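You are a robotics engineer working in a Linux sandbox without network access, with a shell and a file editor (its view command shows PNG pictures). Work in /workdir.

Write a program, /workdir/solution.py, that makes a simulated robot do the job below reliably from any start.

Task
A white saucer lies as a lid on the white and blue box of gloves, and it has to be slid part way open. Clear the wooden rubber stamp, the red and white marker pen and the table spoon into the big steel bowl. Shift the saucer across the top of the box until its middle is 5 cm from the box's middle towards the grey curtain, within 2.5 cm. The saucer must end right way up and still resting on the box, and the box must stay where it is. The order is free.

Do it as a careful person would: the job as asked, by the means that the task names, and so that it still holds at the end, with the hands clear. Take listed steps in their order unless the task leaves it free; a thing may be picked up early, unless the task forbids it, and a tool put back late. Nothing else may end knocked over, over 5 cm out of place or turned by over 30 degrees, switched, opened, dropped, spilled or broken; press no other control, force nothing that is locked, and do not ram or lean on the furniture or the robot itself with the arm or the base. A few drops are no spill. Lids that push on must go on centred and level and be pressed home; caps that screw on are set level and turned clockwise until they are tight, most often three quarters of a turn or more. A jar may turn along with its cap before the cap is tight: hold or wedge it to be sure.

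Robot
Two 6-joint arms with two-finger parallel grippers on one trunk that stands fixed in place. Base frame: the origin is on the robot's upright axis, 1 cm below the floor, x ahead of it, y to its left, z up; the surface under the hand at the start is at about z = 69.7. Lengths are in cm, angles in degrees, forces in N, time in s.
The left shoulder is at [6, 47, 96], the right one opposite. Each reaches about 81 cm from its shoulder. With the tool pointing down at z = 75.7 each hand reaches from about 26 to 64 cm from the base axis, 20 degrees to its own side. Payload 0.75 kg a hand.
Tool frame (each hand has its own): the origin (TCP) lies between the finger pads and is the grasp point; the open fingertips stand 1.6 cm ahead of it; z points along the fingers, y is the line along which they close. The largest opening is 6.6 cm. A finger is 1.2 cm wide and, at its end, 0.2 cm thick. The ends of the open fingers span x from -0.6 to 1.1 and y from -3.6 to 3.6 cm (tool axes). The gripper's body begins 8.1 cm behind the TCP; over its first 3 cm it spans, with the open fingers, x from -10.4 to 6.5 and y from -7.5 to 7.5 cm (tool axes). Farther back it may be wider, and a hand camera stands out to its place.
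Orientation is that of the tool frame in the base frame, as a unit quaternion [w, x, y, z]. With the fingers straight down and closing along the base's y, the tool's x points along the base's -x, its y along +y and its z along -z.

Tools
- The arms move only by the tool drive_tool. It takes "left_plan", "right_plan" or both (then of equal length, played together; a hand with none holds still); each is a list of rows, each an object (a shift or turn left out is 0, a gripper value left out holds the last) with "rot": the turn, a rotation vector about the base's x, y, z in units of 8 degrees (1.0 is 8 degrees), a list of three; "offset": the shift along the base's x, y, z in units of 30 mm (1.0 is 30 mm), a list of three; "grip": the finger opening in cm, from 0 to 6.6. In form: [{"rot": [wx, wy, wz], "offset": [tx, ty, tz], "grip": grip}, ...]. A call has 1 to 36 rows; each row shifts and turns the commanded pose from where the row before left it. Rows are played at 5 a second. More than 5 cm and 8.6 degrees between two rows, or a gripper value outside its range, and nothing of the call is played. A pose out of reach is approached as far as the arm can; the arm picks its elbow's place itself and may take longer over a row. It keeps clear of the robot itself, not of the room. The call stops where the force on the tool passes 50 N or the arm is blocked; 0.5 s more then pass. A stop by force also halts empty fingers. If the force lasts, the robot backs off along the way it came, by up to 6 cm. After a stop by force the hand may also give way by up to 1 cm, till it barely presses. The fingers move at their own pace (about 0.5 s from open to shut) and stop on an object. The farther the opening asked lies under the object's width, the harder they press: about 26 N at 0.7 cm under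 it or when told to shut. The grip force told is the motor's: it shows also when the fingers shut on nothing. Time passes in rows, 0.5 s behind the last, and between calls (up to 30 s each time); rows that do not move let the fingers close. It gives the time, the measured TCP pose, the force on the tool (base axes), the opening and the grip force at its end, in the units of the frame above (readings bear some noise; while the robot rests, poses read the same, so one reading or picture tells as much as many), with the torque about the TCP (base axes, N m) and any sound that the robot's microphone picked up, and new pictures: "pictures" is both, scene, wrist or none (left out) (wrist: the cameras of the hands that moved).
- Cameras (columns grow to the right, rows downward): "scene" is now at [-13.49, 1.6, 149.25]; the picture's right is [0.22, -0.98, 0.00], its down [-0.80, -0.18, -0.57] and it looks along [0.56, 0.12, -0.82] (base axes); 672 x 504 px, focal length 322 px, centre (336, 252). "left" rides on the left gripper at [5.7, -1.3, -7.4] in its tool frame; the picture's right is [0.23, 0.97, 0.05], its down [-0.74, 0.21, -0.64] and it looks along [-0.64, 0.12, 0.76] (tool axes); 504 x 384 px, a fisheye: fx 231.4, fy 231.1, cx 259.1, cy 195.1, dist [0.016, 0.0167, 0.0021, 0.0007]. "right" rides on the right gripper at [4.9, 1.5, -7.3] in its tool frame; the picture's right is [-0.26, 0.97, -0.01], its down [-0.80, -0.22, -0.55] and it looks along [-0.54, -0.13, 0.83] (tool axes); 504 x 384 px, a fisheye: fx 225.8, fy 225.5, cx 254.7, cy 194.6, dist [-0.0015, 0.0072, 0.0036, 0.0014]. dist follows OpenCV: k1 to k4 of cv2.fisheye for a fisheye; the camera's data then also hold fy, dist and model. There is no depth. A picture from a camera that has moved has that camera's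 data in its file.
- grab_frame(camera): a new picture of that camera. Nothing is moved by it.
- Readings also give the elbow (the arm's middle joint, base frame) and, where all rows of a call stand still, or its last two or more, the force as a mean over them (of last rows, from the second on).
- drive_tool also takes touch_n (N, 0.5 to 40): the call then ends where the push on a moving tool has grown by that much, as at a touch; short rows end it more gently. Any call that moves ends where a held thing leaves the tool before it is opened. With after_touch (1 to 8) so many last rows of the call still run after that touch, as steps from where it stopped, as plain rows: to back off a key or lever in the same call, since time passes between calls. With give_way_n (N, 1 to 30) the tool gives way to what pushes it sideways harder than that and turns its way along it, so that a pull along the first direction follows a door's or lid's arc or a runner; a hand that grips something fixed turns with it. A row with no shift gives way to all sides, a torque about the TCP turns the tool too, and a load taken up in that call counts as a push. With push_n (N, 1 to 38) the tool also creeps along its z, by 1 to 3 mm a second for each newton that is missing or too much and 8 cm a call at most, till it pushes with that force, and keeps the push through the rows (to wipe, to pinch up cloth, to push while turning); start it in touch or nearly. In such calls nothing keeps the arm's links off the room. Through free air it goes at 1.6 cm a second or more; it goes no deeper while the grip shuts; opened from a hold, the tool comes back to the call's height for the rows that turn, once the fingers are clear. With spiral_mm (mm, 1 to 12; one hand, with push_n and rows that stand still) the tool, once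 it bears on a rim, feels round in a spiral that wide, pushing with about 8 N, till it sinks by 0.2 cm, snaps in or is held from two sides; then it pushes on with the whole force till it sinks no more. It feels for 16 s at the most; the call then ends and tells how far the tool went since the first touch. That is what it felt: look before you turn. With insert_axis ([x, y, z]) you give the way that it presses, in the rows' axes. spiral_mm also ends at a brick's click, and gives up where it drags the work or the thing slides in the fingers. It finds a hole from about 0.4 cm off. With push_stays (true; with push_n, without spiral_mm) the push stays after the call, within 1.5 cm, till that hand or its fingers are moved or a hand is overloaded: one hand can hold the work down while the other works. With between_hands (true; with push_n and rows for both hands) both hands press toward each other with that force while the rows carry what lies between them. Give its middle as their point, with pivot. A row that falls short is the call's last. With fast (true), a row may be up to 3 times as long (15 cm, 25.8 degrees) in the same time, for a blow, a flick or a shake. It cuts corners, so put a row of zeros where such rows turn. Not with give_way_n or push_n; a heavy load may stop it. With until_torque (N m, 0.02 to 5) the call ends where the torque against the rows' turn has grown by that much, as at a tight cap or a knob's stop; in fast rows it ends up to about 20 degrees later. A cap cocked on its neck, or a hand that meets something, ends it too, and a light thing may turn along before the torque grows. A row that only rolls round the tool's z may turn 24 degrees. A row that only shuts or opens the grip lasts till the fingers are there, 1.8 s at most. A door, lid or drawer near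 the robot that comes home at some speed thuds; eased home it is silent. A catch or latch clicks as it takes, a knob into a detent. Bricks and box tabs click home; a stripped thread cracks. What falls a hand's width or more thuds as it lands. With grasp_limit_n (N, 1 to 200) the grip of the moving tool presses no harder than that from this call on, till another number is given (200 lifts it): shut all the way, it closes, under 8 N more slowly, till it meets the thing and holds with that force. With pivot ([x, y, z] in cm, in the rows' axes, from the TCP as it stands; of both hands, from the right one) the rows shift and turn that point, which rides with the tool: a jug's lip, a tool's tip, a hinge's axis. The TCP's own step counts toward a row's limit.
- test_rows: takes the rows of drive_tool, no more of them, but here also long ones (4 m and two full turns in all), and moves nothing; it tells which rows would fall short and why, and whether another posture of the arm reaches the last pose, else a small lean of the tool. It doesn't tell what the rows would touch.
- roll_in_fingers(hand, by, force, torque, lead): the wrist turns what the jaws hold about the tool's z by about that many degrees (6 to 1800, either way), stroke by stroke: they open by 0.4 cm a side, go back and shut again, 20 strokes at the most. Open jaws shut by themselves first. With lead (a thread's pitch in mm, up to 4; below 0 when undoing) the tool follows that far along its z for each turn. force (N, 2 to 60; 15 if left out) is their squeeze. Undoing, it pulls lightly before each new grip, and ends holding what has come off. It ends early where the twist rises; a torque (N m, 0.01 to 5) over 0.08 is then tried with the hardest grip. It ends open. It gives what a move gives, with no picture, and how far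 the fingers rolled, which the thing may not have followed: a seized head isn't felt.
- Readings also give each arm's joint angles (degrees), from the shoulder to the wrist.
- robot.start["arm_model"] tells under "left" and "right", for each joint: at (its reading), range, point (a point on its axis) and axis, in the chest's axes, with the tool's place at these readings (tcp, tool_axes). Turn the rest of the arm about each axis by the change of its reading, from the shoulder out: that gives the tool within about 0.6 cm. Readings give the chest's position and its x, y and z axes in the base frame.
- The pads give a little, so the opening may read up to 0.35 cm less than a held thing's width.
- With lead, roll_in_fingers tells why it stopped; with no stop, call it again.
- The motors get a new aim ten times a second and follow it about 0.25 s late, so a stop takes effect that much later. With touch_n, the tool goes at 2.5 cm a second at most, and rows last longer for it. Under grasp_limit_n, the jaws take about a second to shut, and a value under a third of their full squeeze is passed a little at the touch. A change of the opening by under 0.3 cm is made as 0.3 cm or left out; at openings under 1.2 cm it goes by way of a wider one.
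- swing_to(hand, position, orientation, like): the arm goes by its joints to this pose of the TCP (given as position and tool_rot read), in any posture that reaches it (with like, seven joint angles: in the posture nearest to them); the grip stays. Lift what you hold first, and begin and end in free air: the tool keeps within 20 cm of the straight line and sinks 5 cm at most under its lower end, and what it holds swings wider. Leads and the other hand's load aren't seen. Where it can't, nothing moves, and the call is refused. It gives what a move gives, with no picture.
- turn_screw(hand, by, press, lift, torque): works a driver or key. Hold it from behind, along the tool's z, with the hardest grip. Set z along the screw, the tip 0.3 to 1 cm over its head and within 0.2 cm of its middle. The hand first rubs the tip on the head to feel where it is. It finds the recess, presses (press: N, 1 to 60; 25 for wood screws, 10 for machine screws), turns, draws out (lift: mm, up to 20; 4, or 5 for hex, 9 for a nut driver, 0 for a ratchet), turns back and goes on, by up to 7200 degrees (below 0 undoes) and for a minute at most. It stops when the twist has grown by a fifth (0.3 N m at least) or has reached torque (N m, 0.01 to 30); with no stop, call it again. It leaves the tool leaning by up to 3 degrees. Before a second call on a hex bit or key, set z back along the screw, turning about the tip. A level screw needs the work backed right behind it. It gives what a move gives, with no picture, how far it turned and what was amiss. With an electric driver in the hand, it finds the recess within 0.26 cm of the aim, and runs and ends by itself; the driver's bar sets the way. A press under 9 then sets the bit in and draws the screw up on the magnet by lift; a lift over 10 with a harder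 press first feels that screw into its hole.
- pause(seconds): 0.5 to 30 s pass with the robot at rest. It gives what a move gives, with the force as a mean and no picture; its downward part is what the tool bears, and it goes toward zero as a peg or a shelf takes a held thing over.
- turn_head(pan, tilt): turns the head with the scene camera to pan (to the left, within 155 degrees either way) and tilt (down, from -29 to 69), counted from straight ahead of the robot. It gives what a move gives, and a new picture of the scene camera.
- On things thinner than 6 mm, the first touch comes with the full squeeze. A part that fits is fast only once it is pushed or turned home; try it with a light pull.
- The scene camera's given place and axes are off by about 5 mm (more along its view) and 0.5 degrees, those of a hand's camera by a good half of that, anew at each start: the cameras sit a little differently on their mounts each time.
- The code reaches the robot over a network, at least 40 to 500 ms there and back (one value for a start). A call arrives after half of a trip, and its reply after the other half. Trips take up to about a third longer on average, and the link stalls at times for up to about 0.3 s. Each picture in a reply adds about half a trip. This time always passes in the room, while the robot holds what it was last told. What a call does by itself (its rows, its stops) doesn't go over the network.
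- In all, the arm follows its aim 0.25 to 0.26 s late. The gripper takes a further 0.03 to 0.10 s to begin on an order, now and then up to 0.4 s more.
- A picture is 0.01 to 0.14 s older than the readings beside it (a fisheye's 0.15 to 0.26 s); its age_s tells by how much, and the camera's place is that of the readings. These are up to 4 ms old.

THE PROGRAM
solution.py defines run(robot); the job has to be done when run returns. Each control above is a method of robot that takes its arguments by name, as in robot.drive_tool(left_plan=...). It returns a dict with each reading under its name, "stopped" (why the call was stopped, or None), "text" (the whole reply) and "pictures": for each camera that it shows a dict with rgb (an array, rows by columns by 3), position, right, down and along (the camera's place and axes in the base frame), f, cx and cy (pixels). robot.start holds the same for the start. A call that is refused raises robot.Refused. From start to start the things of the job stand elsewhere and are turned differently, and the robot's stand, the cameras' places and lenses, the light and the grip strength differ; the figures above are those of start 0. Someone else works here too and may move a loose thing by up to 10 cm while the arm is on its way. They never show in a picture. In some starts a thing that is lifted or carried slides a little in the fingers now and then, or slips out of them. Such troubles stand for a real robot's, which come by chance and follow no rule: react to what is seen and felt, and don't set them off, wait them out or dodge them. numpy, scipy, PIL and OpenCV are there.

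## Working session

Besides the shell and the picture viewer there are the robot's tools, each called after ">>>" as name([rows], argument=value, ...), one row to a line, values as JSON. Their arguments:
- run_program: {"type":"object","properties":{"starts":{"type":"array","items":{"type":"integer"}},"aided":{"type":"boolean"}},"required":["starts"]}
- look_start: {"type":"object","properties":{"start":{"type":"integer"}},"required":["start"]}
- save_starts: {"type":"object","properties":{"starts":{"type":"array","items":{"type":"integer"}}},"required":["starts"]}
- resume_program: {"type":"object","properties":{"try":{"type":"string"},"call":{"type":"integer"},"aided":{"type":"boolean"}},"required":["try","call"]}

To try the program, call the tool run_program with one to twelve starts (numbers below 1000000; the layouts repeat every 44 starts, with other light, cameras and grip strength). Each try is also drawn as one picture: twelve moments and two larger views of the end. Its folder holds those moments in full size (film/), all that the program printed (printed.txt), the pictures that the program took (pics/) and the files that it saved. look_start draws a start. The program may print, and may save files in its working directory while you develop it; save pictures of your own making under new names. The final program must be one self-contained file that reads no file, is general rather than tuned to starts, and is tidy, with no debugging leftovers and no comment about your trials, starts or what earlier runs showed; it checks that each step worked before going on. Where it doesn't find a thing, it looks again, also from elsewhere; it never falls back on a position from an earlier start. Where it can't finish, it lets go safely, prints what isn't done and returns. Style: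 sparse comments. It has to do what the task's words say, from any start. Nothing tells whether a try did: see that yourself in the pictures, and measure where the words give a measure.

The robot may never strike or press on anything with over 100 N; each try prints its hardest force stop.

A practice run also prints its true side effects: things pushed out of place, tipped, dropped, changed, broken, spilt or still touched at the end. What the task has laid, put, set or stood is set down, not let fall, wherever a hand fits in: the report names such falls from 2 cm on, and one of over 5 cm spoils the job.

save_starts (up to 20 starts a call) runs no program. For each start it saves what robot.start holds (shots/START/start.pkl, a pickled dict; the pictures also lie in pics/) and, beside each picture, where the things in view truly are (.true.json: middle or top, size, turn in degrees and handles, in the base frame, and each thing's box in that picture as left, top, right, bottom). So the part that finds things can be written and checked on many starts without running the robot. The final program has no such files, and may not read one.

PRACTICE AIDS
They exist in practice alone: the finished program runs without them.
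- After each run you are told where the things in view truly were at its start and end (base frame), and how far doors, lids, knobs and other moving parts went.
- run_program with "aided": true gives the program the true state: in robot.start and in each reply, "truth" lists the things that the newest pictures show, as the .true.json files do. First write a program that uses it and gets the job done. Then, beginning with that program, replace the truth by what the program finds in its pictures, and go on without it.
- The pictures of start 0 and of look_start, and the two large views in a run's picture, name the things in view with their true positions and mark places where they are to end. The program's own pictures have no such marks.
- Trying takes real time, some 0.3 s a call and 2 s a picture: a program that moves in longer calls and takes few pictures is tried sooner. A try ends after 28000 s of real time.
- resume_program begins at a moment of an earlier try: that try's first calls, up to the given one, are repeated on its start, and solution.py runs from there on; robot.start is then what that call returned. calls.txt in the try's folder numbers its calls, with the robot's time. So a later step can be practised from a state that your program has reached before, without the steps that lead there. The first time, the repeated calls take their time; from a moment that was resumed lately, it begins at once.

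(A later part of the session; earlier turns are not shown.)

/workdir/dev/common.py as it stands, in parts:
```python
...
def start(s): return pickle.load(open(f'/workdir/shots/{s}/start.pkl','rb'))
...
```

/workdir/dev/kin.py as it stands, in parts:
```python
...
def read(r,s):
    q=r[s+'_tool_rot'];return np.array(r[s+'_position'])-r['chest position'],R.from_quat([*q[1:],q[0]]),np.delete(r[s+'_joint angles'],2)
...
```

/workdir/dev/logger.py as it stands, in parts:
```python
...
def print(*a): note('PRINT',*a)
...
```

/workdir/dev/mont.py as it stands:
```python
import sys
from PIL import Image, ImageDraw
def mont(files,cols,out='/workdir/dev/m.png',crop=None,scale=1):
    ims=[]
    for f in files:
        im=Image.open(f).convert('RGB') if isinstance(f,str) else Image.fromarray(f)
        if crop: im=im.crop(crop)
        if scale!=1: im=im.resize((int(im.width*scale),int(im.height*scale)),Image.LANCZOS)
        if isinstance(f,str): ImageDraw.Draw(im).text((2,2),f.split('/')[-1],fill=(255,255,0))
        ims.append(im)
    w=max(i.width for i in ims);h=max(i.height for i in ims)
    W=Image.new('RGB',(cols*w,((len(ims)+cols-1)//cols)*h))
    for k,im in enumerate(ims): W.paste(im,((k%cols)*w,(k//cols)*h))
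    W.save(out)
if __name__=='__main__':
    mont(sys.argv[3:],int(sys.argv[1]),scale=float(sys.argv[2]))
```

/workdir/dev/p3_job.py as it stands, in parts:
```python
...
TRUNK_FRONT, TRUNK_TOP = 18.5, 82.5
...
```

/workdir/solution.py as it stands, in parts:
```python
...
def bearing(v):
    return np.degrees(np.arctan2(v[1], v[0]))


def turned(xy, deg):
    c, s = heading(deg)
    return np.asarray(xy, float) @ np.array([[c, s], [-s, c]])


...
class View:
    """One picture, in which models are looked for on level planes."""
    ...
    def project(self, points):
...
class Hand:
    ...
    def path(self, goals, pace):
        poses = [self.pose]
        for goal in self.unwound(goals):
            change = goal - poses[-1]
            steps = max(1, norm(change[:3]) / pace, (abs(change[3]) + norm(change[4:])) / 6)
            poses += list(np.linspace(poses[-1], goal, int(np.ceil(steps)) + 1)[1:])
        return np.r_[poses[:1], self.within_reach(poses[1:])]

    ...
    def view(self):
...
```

View /workdir/dev/m.png

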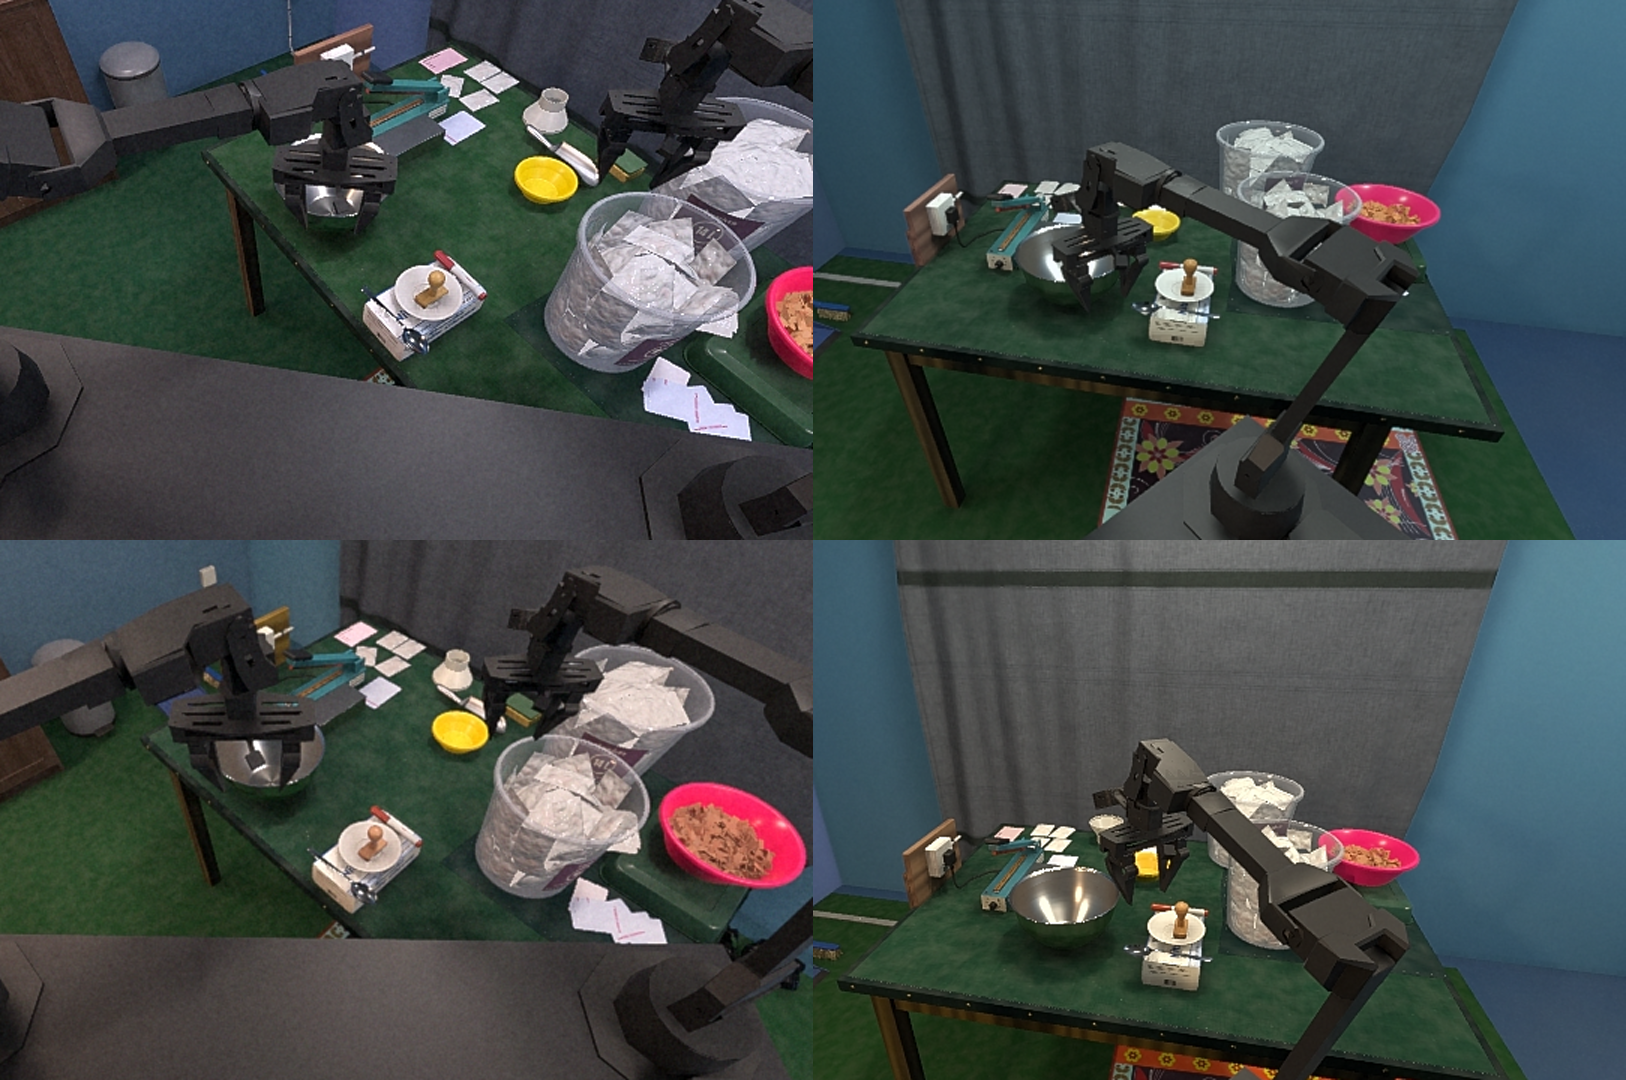

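```bash
cd /workdir/dev && cat > t27.py <<'EOF'
import pickle,json,glob,os,numpy as np,sys
sys.path.insert(0,'/workdir')
from solution import turned,bearing
for s in sorted(map(int,os.listdir('/workdir/shots'))):
    d=pickle.load(open(f'/workdir/shots/{s}/start.pkl','rb'));T={}
    for c in('scene','left','right'):
        for t in json.load(open(f'/workdir/shots/{s}/pics/000_{c}.true.json'))['things']: T.setdefault(t['name'],t)
    b=T.get('box of nitrile gloves');w=T.get('mixing bowl')
    if not b: print(s,'nobox');continue
    p=d['pictures']['scene'];e=np.array(p['position']);v=np.array(b['centre'])-e
    o=f"{s} box {b['centre'][:2]} y{b['yaw']:.0f} tab {b['foot_top_z'][0]} head {d['head pan, tilt']} dir {bearing(v):.0f},{np.degrees(np.arctan2(-v[2],np.hypot(*v[:2]))):.0f}"
    if w: o+=f" bowl {turned(np.array(w['top'][:2])-b['centre'][:2],-b['yaw']).round(0)} L{np.hypot(w['top'][0]-6,w['top'][1]-47):.0f} R{np.hypot(w['top'][0]-6,w['top'][1]+47):.0f}"
    if s%44 in(21,22): o+=f" hands {np.round(d['left_position'])} {np.round(d['right_position'])} eye {e.round(1)}"
    print(o)
print(d['arm_model']['right']['range'],d['arm_model']['left']['range'])
EOF
python3 t27.py
```

```text
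0 box [37.7, -9.4] y1 tab 69.7 head [12.5, 55.2] dir -12,56 bowl [ 4. 24.] L47 R71
1 box [40.8, 2.3] y0 tab 75.1 head [-3.7, 49.8] dir 3,53 bowl [-2. 22.] L40 R78
2 box [50.0, -12.2] y-3 tab 73.2 head [-13.5, 45.8] dir -9,49 bowl [-5. 25.] L53 R73
3 box [51.3, -12.9] y-1 tab 69.1 head [-18.8, 49.2] dir -9,50 bowl [-9. 25.] L51 R69
4 box [51.7, -4.6] y-5 tab 74.2 head [11.6, 53.9] dir -5,48 bowl [-7. 22.] L49 R77
5 box [33.0, -9.6] y-2 tab 70.5 head [9.8, 58.0] dir -13,57 bowl [ 9. 24.] L50 R72
6 box [51.1, -14.5] y0 tab 68.8 head [8.1, 42.9] dir -14,50 bowl [-5. 28.] L53 R72
7 box [40.9, -10.8] y-5 tab 74.2 head [-6.4, 46.5] dir -10,53 bowl [ 2. 23.] L52 R70
8 box [35.1, -6.4] y-1 tab 74.4 head [7.8, 58.6] dir -9,55 bowl [ 8. 24.] L48 R75
9 box [33.6, -13.0] y0 tab 74.1 head [-14.0, 53.1] dir -13,56 bowl [13. 28.] L52 R74
10 box [43.9, -4.6] y0 tab 75.1 head [-5.5, 50.8] dir -4,51 bowl [-3. 24.] L45 R75
11 box [45.4, -7.1] y-4 tab 75.5 head [-9.6, 42.4] dir -6,51 bowl [-3. 21.] L50 R72
12 box [43.8, -15.3] y-4 tab 67.8 head [-10.7, 58.9] dir -14,53 bowl [-12.  29.] L43 R67
13 box [39.2, -18.9] y-7 tab 69.3 head [4.0, 60.7] dir -20,53 bowl [ 4. 25.] L58 R67
14 box [38.9, 0.5] y4 tab 68.4 head [-9.4, 58.6] dir 2,56 bowl [ 1. 19.] L43 R75
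15 box [53.9, -7.4] y-4 tab 73.6 head [-10.6, 56.7] dir -5,47 bowl [-11.  24.] L48 R75
16 box [50.6, -7.5] y-3 tab 68.5 head [16.1, 43.7] dir -9,51 bowl [-3. 20.] L54 R73
17 box [32.2, -11.0] y0 tab 69.3 head [-9.7, 58.3] dir -12,58 bowl [18. 21.] L57 R72
18 box [39.4, 0.9] y5 tab 66.0 head [-4.9, 46.4] dir 2,57 bowl [ 7. 21.] L46 R80
19 box [47.4, -6.1] y-4 tab 67.3 head [13.6, 59.5] dir -7,52 bowl [-7. 22.] L47 R73
20 box [38.4, -4.8] y5 tab 66.2 head [20.1, 49.7] dir -8,57 bowl [10. 26.] L47 R80
21 box [41.3, -11.0] y-45 tab 66.7 head [9.3, 57.8] dir -12,55 bowl [ 2. 31.] L69 R81 hands [35.  6. 97.] [ 45. -32. 102.] eye [-13.7   1.2 148.9]
22 box [51.8, -78.3] y-51 tab 76.9 head [-39.3, 37.9] dir -48,36 hands [ 40.  47. 108.] [ 35. -42. 109.] eye [-13.8  -5.6 151.7]
23 box [42.0, -4.9] y-6 tab 74.7 head [-2.6, 59.0] dir -5,52 bowl [ 5. 21.] L54 R76
24 box [35.1, -5.2] y3 tab 65.6 head [-12.2, 49.2] dir -4,59 bowl [ 1. 23.] L41 R70
25 box [38.8, -5.3] y4 tab 70.5 head [20.8, 61.0] dir -8,54 bowl [14. 23.] L53 R80
26 box [47.8, -6.3] y-6 tab 74.3 head [-9.5, 54.9] dir -5,49 bowl [-2. 22.] L52 R76
27 box [46.5, -8.3] y-5 tab 69.5 head [12.3, 48.8] dir -10,52 bowl [-3. 26.] L50 R76
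28 box [38.1, -6.6] y-4 tab 69.1 head [-15.1, 63.4] dir -5,55 bowl [ 5. 24.] L49 R75
29 box [46.5, -17.4] y0 tab 76.2 head [-1.6, 55.4] dir -16,48 bowl [ 6. 23.] L62 R70
65 box [41.3, -11.0] y-45 tab 66.7 head [0.6, 55.4] dir -11,55 bowl [ 2. 31.] L69 R81 hands [ 28.   8. 106.] [ 43. -30. 101.] eye [-1.330e+01  1.000e-01  1.492e+02]
66 box [51.8, -78.3] y-51 tab 76.9 head [-40.2, 26.9] dir -48,37 hands [ 30.  47. 116.] [ 33. -50. 116.] eye [-13.5  -6.1 153.5]
109 box [41.3, -11.0] y-45 tab 66.7 head [2.4, 44.2] dir -12,56 bowl [ 2. 31.] L69 R81 hands [34.  9. 97.] [ 45. -34. 105.] eye [-12.3   0.4 150.8]
110 box [51.8, -78.3] y-51 tab 76.9 head [-46.0, 39.5] dir -47,36 hands [ 30.  47. 116.] [ 26. -33. 120.] eye [-14.6  -6.3 151.5]
153 box [41.3, -11.0] y-45 tab 66.7 head [15.8, 58.9] dir -13,54 bowl [ 2. 31.] L69 R81 hands [ 28.   6. 106.] [ 35. -23. 107.] eye [-14.    1.9 148.8]
154 box [51.8, -78.3] y-51 tab 76.9 head [-50.2, 37.5] dir -47,36 hands [ 30.  47. 115.] [ 29. -30. 116.] eye [-15.   -6.9 151.8]
197 box [41.3, -11.0] y-45 tab 66.7 head [15.2, 52.4] dir -13,55 bowl [ 2. 31.] L69 R81 hands [ 35.   7. 101.] [ 30. -19. 110.] eye [-13.3   2.  149.6]
198 box [51.8, -78.3] y-51 tab 76.9 head [-36.3, 37.0] dir -48,36 hands [ 40.  47. 110.] [ 30. -41. 111.] eye [-13.5  -5.3 151.9]
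[[-175.0, 175.0], [-104.0, 70.0], [0.0, 0.0], [2.0, 178.0], [-175.0, 175.0], [-105.0, 126.0], [-175.0, 175.0]] [[-175.0, 175.0], [-104.0, 70.0], [0.0, 0.0], [2.0, 178.0], [-175.0, 175.0], [-105.0, 126.0], [-175.0, 175.0]]
```

```bash
cd /workdir/dev && cat pic.py | head -20; ls ../runs/023_start21/pics | head -8; cat > t28.py <<'EOF'
import pickle,json,glob,os,numpy as np,sys,cv2
sys.path.insert(0,'/workdir')
from solution import *
def top(view,xy,yaw,z):
    u,v=np.meshgrid(np.arange(25,-50,-.25),np.arange(50,-40,-.25),indexing='ij')
    p=xy+turned(np.stack([u,v],-1),yaw)
    return cv2.remap(view.rgb,view.project(np.dstack([p,0*u+z])),None,cv2.INTER_LINEAR).clip(0,255).astype(np.uint8)
rows=[[],[]]
for r in ('022_start46','022_start50','021_start100','021_start105'):
    L=pickle.load(open(f'/workdir/runs/{r}/log.pkl','rb'))
    b=[t for t in L[0][2]['truth'] if t['name'].startswith('box')][0]
    sc=[x[2]['pictures']['scene'] for x in L if x[0]=='turn_head'][0]
    h=[list(x[2]['pictures'].values())[0] for x in L if x[0]=='grab_frame'][0]
    for i,p in enumerate((sc,h)): rows[i].append(top(View(p),np.array(b['centre'][:2]),b['yaw'],b['foot_top_z'][0]))
row=[]
for s in (21,65,22,110):
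    d=pickle.load(open(f'/workdir/shots/{s}/start.pkl','rb'))
    b=[t for t in json.load(open(f'/workdir/shots/{s}/pics/000_scene.true.json'))['things'] if t['name'].startswith('box')][0]
    row.append(top(View(d['pictures']['scene']),np.array(b['centre'][:2]),b['yaw'],b['foot_top_z'][0]))
cv2.imwrite('m.png',np.vstack([np.hstack(r) for r in rows+[row]])[...,::-1])
EOF
python3 t28.py
```

```text
# pic.py run cols scale call...
import sys,glob,pickle
from mont import mont
run,cols,sc,*ns=sys.argv[1:];L=pickle.load(open(glob.glob('/workdir/runs/'+run)[0]+'/log.pkl','rb'));n=0;ims=[]
for name,k,r in L:
    if name=='note':continue
    if name!='start':n+=1
    if str(n) in ns: ims+=[p['rgb'] for p in r['pictures'].values()]
mont(ims,int(cols),scale=float(sc))
000_left.json
000_left.png
000_right.json
000_right.png
000_scene.json
000_scene.png
004_scene.json
004_scene.png
```

View /workdir/dev/m.png

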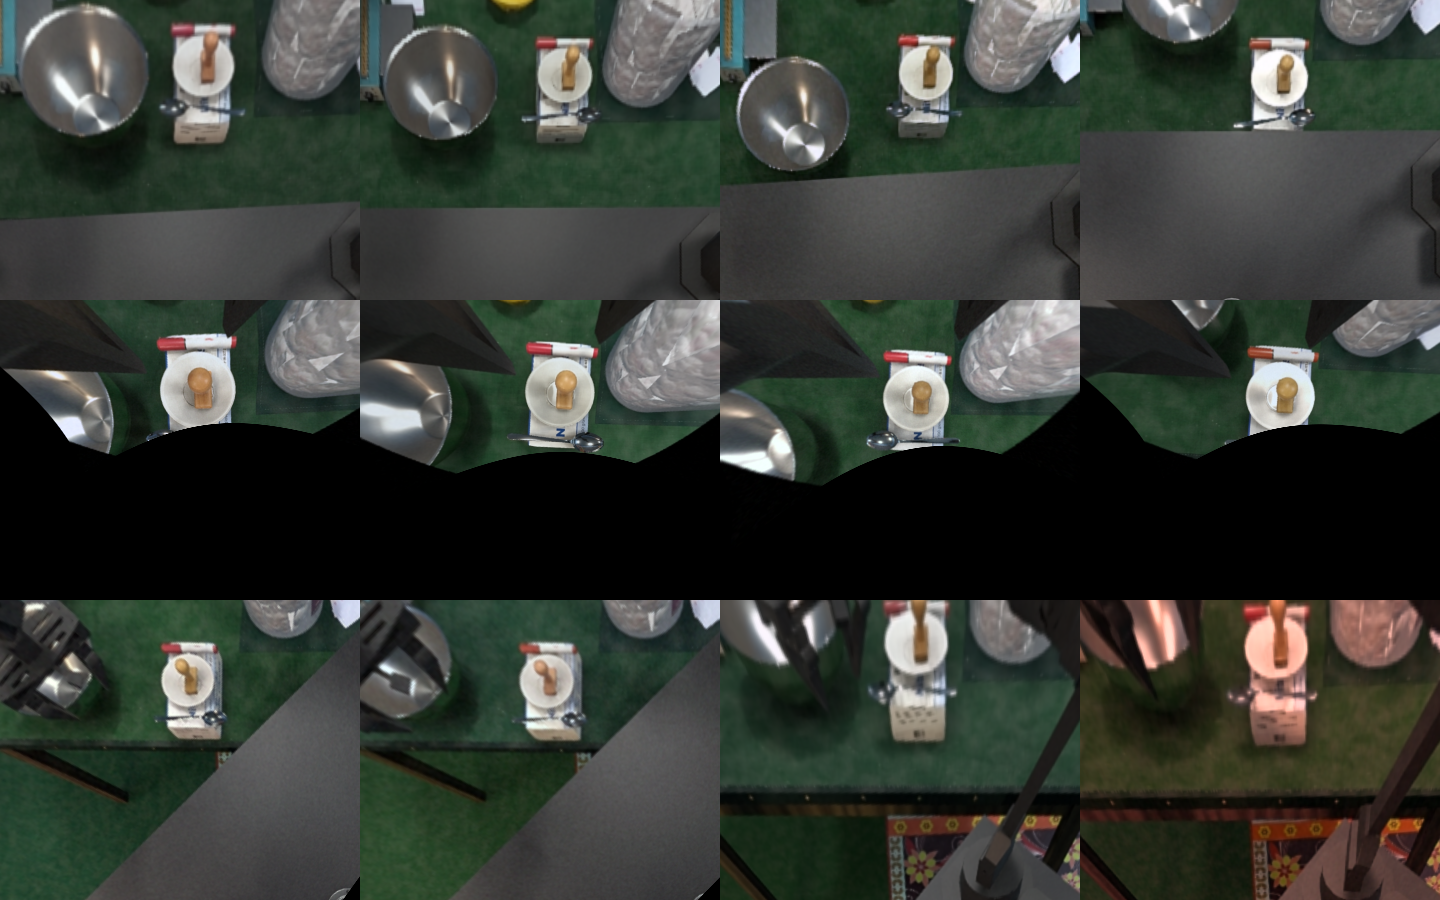

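```bash
cd /workdir/dev && cp p1_vision.py p1_vision_023.py && cp p2_hand.py p2_hand_023.py && cp p3_job.py p3_job_023.py && cp ../solution.py solution_023.py && cat > t29.py <<'EOF'
import pickle,json,glob,os,numpy as np,sys,cv2,warnings
warnings.simplefilter('ignore')
from solution_023 import *
def prof(view,xy,yaw,z):
    us=np.arange(-7,-42,-.25)
    u,v=np.meshgrid(us,np.arange(-30,46,1.),indexing='ij')
    p=xy+turned(np.stack([u,v],-1),yaw)
    px=view.project(np.dstack([p,0*u+z]))
    I=np.log(cv2.remap(view.rgb[...,1],px,None,cv2.INTER_LINEAR)+6)
    at=p[...,0]+(view.position[0]-p[...,0])*(TRUNK_TOP-z)/(view.position[2]-z)
    I[(at<TRUNK_FRONT+1)|(cv2.remap(view.shown,px,None,cv2.INTER_NEAREST)==0)]=np.nan
    d=I[:-6]-I[6:]
    st=np.where((~np.isnan(d)).sum(1)>15,np.nanmedian(d,1),0)
    return us[3:-3],st
for s in sorted(map(int,os.listdir('/workdir/shots'))):
    d=pickle.load(open(f'/workdir/shots/{s}/start.pkl','rb'))
    b=[t for t in json.load(open(f'/workdir/shots/{s}/pics/000_scene.true.json'))['things'] if t['name'].startswith('box')]
    if not b: continue
    b=b[0];o=[]
    for dy in (0,-2,2):
        u,st=prof(View(d['pictures']['scene']),np.array(b['centre'][:2]),b['yaw']+dy,b['foot_top_z'][0]);o.append(f'{st.max():.2f}@{u[st.argmax()]:.0f}')
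    print(s,*o,end=' | ')
import re
n=m=0
for p in glob.glob('/workdir/runs/0[12][1-9]_*/notes.txt'):
    if p.split('runs/')[1][:3]<'014': continue
    for seg in re.findall(r'\d+ relay .*?(?=\d+ (?:update|PRINT))',open(p).read(),re.S):
        n+=1
        if 'eased' not in seg and 'step' in seg: m+=1;print('\nnot felt',p,seg[:80])
print(n,m)
EOF
python3 t29.py
```

```text
0 0.03@-9 0.02@-10 0.04@-10 | 1 0.03@-8 0.04@-8 0.04@-9 | 2 0.04@-10 0.04@-10 0.04@-9 | 3 0.03@-8 0.03@-8 0.05@-8 | 4 0.05@-29 0.05@-29 0.04@-10 | 5 0.00@-8 0.00@-9 0.00@-8 | 6 0.03@-8 0.05@-25 0.03@-8 | 7 0.05@-19 0.04@-20 0.04@-18 | 8 0.05@-11 0.04@-12 0.03@-9 | 9 0.03@-8 0.04@-9 0.02@-9 | 10 0.04@-8 0.03@-8 0.04@-9 | 11 0.03@-24 0.04@-8 0.04@-8 | 12 0.66@-18 0.64@-19 0.36@-17 | 13 0.04@-9 0.02@-17 0.03@-9 | 14 0.08@-11 0.08@-12 0.09@-11 | 15 0.04@-31 0.05@-32 0.04@-30 | 16 0.03@-23 0.03@-23 0.09@-24 | 17 0.00@-8 0.00@-8 0.00@-8 | 18 0.04@-10 0.04@-10 0.05@-11 | 19 0.01@-8 0.01@-8 0.02@-18 | 20 0.03@-8 0.01@-10 0.03@-10 | 21 0.46@-12 0.43@-12 0.47@-10 | 22 1.05@-23 0.76@-23 0.73@-23 | 23 0.43@-20 0.43@-22 0.42@-19 | 24 0.00@-8 0.00@-8 0.02@-8 | 25 1.40@-12 0.60@-12 1.34@-12 | 26 0.42@-26 0.42@-27 0.46@-26 | 27 0.04@-22 0.04@-8 0.05@-22 | 28 0.05@-12 0.05@-14 0.04@-12 | 29 1.47@-23 1.10@-24 1.51@-24 | 65 0.44@-12 0.45@-12 0.48@-11 | 66 1.00@-23 0.90@-24 0.62@-23 | 109 0.40@-12 0.36@-12 0.45@-11 | 110 1.00@-24 0.68@-24 0.86@-24 | 153 0.52@-10 0.43@-10 0.40@-10 | 154 0.95@-23 0.83@-23 0.67@-22 | 197 0.41@-12 0.41@-12 0.44@-12 | 198 0.94@-25 0.70@-26 0.61@-24 | 
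not felt /workdir/runs/015_start51/notes.txt 112 relay [ 25.07   2.76  76.2  -91.32   5.88 -13.23] 6.14 2.86
114 moved [ 0.2 

not felt /workdir/runs/017_start98/notes.txt 73 relay [25.86 -6.93 76.93 90.35 -5.93  1.18] 4.73 2.51
74 moved [ 0.02  0.08  

not felt /workdir/runs/021_start135/notes.txt 109 relay [ 27.63  -5.47  70.91 140.27  11.03 -22.34] 4.56 5.06
110 moved [ 0.13

not felt /workdir/runs/021_start135/notes.txt 187 relay [ 29.25  -5.72  70.47 -86.27  -1.23  -2.91] 4.30 3.77
188 moved [-0.12

not felt /workdir/runs/021_start101/notes.txt 100 relay [29.76 -0.67 71.96 42.53 -8.15 -8.1 ] 7.66 2.90
101 moved [-0.09  0.  

not felt /workdir/runs/017_start100/notes.txt 100 relay [ 27.88  -1.    70.26  78.33   2.37 -20.4 ] 7.82 2.86
101 moved [ 0.08

not felt /workdir/runs/017_start91/notes.txt 179 relay [ 29.28  -5.69  70.43 -90.33   0.28  -6.12] 4.09 4.09
180 moved [ 0.2 

not felt /workdir/runs/021_start139/notes.txt 97 relay [25.63 -0.11 76.41 87.85 -1.42  6.63] 7.77 2.54
98 moved [-0.09  0.08  

not felt /workdir/runs/019_start100/notes.txt 42 relay [ 28.47  -6.05  70.22  77.41  -1.2  -27.16] 19.91 1.89
43 moved [ 0.17 

not felt /workdir/runs/022_start135/notes.txt 191 relay [ 29.21  -5.7   70.61 -87.95  -0.38  -2.86] 4.09 3.89
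192 moved [ 0.03

not felt /workdir/runs/017_start101/notes.txt 99 relay [29.75 -1.48 72.38 42.61 -9.77 -0.15] 9.05 2.98
100 moved [-0.08 -0.11 

not felt /workdir/runs/015_start57/notes.txt 140 relay [ 29.83  -1.37  72.05  39.23 -11.68  -4.51] 9.19 2.80
141 moved [-0.13

not felt /workdir/runs/021_start100/notes.txt 98 relay [ 28.12  -1.22  70.27  85.    -0.52 -20.68] 7.45 2.82
99 moved [-0.24  

not felt /workdir/runs/021_start100/notes.txt 173 relay [27.47 -6.41 70.92 23.38  8.99  4.6 ] 11.94 2.80
174 moved [-0.08 -0.1
89 14
```

```bash
cd /workdir/dev && for a in "021_start135 109" "021_start135 187" "021_start101 100" "021_start139 97" "021_start100 98" "021_start100 173" "017_start91 179" "017_start98 73"; do set -- $a; echo "$a: $(awk -v n=$2 '$1>=n && $1<n+18 && ($2=="step"||$2=="PRINT"||$2=="eased"){printf "%s/%s ", $3,$4}' ../runs/$1/notes.txt)"; done; python3 tl.py 021_start135 189 203 | cut -c1-200
```

```text
021_start135 109: 0.23/6.40 0.33/7.00 0.37/7.10 0.23/7.40 0.37/7.80 0.24/7.70 0.34/9.00 0.30/8.40 0.36/9.80 0.18/13.50 
021_start135 187: 0.36/5.80 0.36/5.80 0.35/5.00 0.37/5.60 0.34/7.30 0.25/7.30 0.47/5.60 0.14/6.70 0.36/5.90 0.30/5.40 
021_start101 100: 0.30/4.90 0.15/5.40 0.49/5.30 0.37/5.80 0.28/6.20 0.25/6.80 0.32/6.80 0.27/6.70 0.31/7.30 0.41/7.40 
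021_start139 97: 0.42/4.70 0.33/5.20 0.24/5.00 0.34/4.70 0.24/6.40 0.25/7.60 0.34/6.80 0.29/7.10 0.27/6.70 0.50/6.60 
021_start100 98: 0.35/5.70 0.34/5.80 0.34/5.80 0.31/6.50 0.26/8.40 0.23/9.40 0.19/9.70 0.33/7.70 0.36/8.80 0.23/8.70 0.44/8.40 
021_start100 173: 0.31/5.60 0.30/5.00 0.32/5.20 0.40/5.40 0.34/5.70 0.33/5.30 0.40/5.80 0.28/7.10 0.41/6.80 0.33/6.30 
017_start91 179: 0.41/5.40 0.32/6.60 0.25/5.50 0.36/6.20 0.35/7.10 0.22/5.50 0.33/7.50 0.26/6.90 0.32/7.40 0.44/7.80 0.18/9.40 
017_start98 73: 0.42/5.30 0.24/5.80 0.35/5.70 0.33/5.80 0.45/5.40 0.25/5.20 0.42/5.40 0.17/9.10 0.27/7.70 0.50/6.40 
189       TRUE spoon [29.4, -7.9, 72.7] yaw -83.0 tilt 12 [70.0, 75.4]
190       TRUE spoon [29.4, -7.9, 72.3] yaw -83.0 tilt 13 [69.6, 75.1]
190 step 0.36 5.80
191 step 0.36 5.80
192       TRUE spoon [29.4, -7.9, 71.6] yaw -83.0 tilt 13 [68.9, 74.4]
192 step 0.35 5.00
193       TRUE spoon [29.4, -7.9, 71.2] yaw -83.0 tilt 13 [68.5, 74.0]
193 step 0.37 5.60
194 step 0.34 7.30
195 step 0.25 7.30
196       TRUE spoon [29.4, -7.9, 70.6] yaw -83.0 tilt 8 [68.7, 72.4]
196 step 0.47 5.60
197 step 0.14 6.70
198       TRUE spoon [29.5, -7.7, 70.2] yaw -83.0 tilt 7 [68.8, 71.7]
198 step 0.36 5.90
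199 step 0.30 5.40
200       TRUE spoon [29.3, -7.7, 70.0] yaw -83.0 tilt 17 [68.6, 71.5]
```

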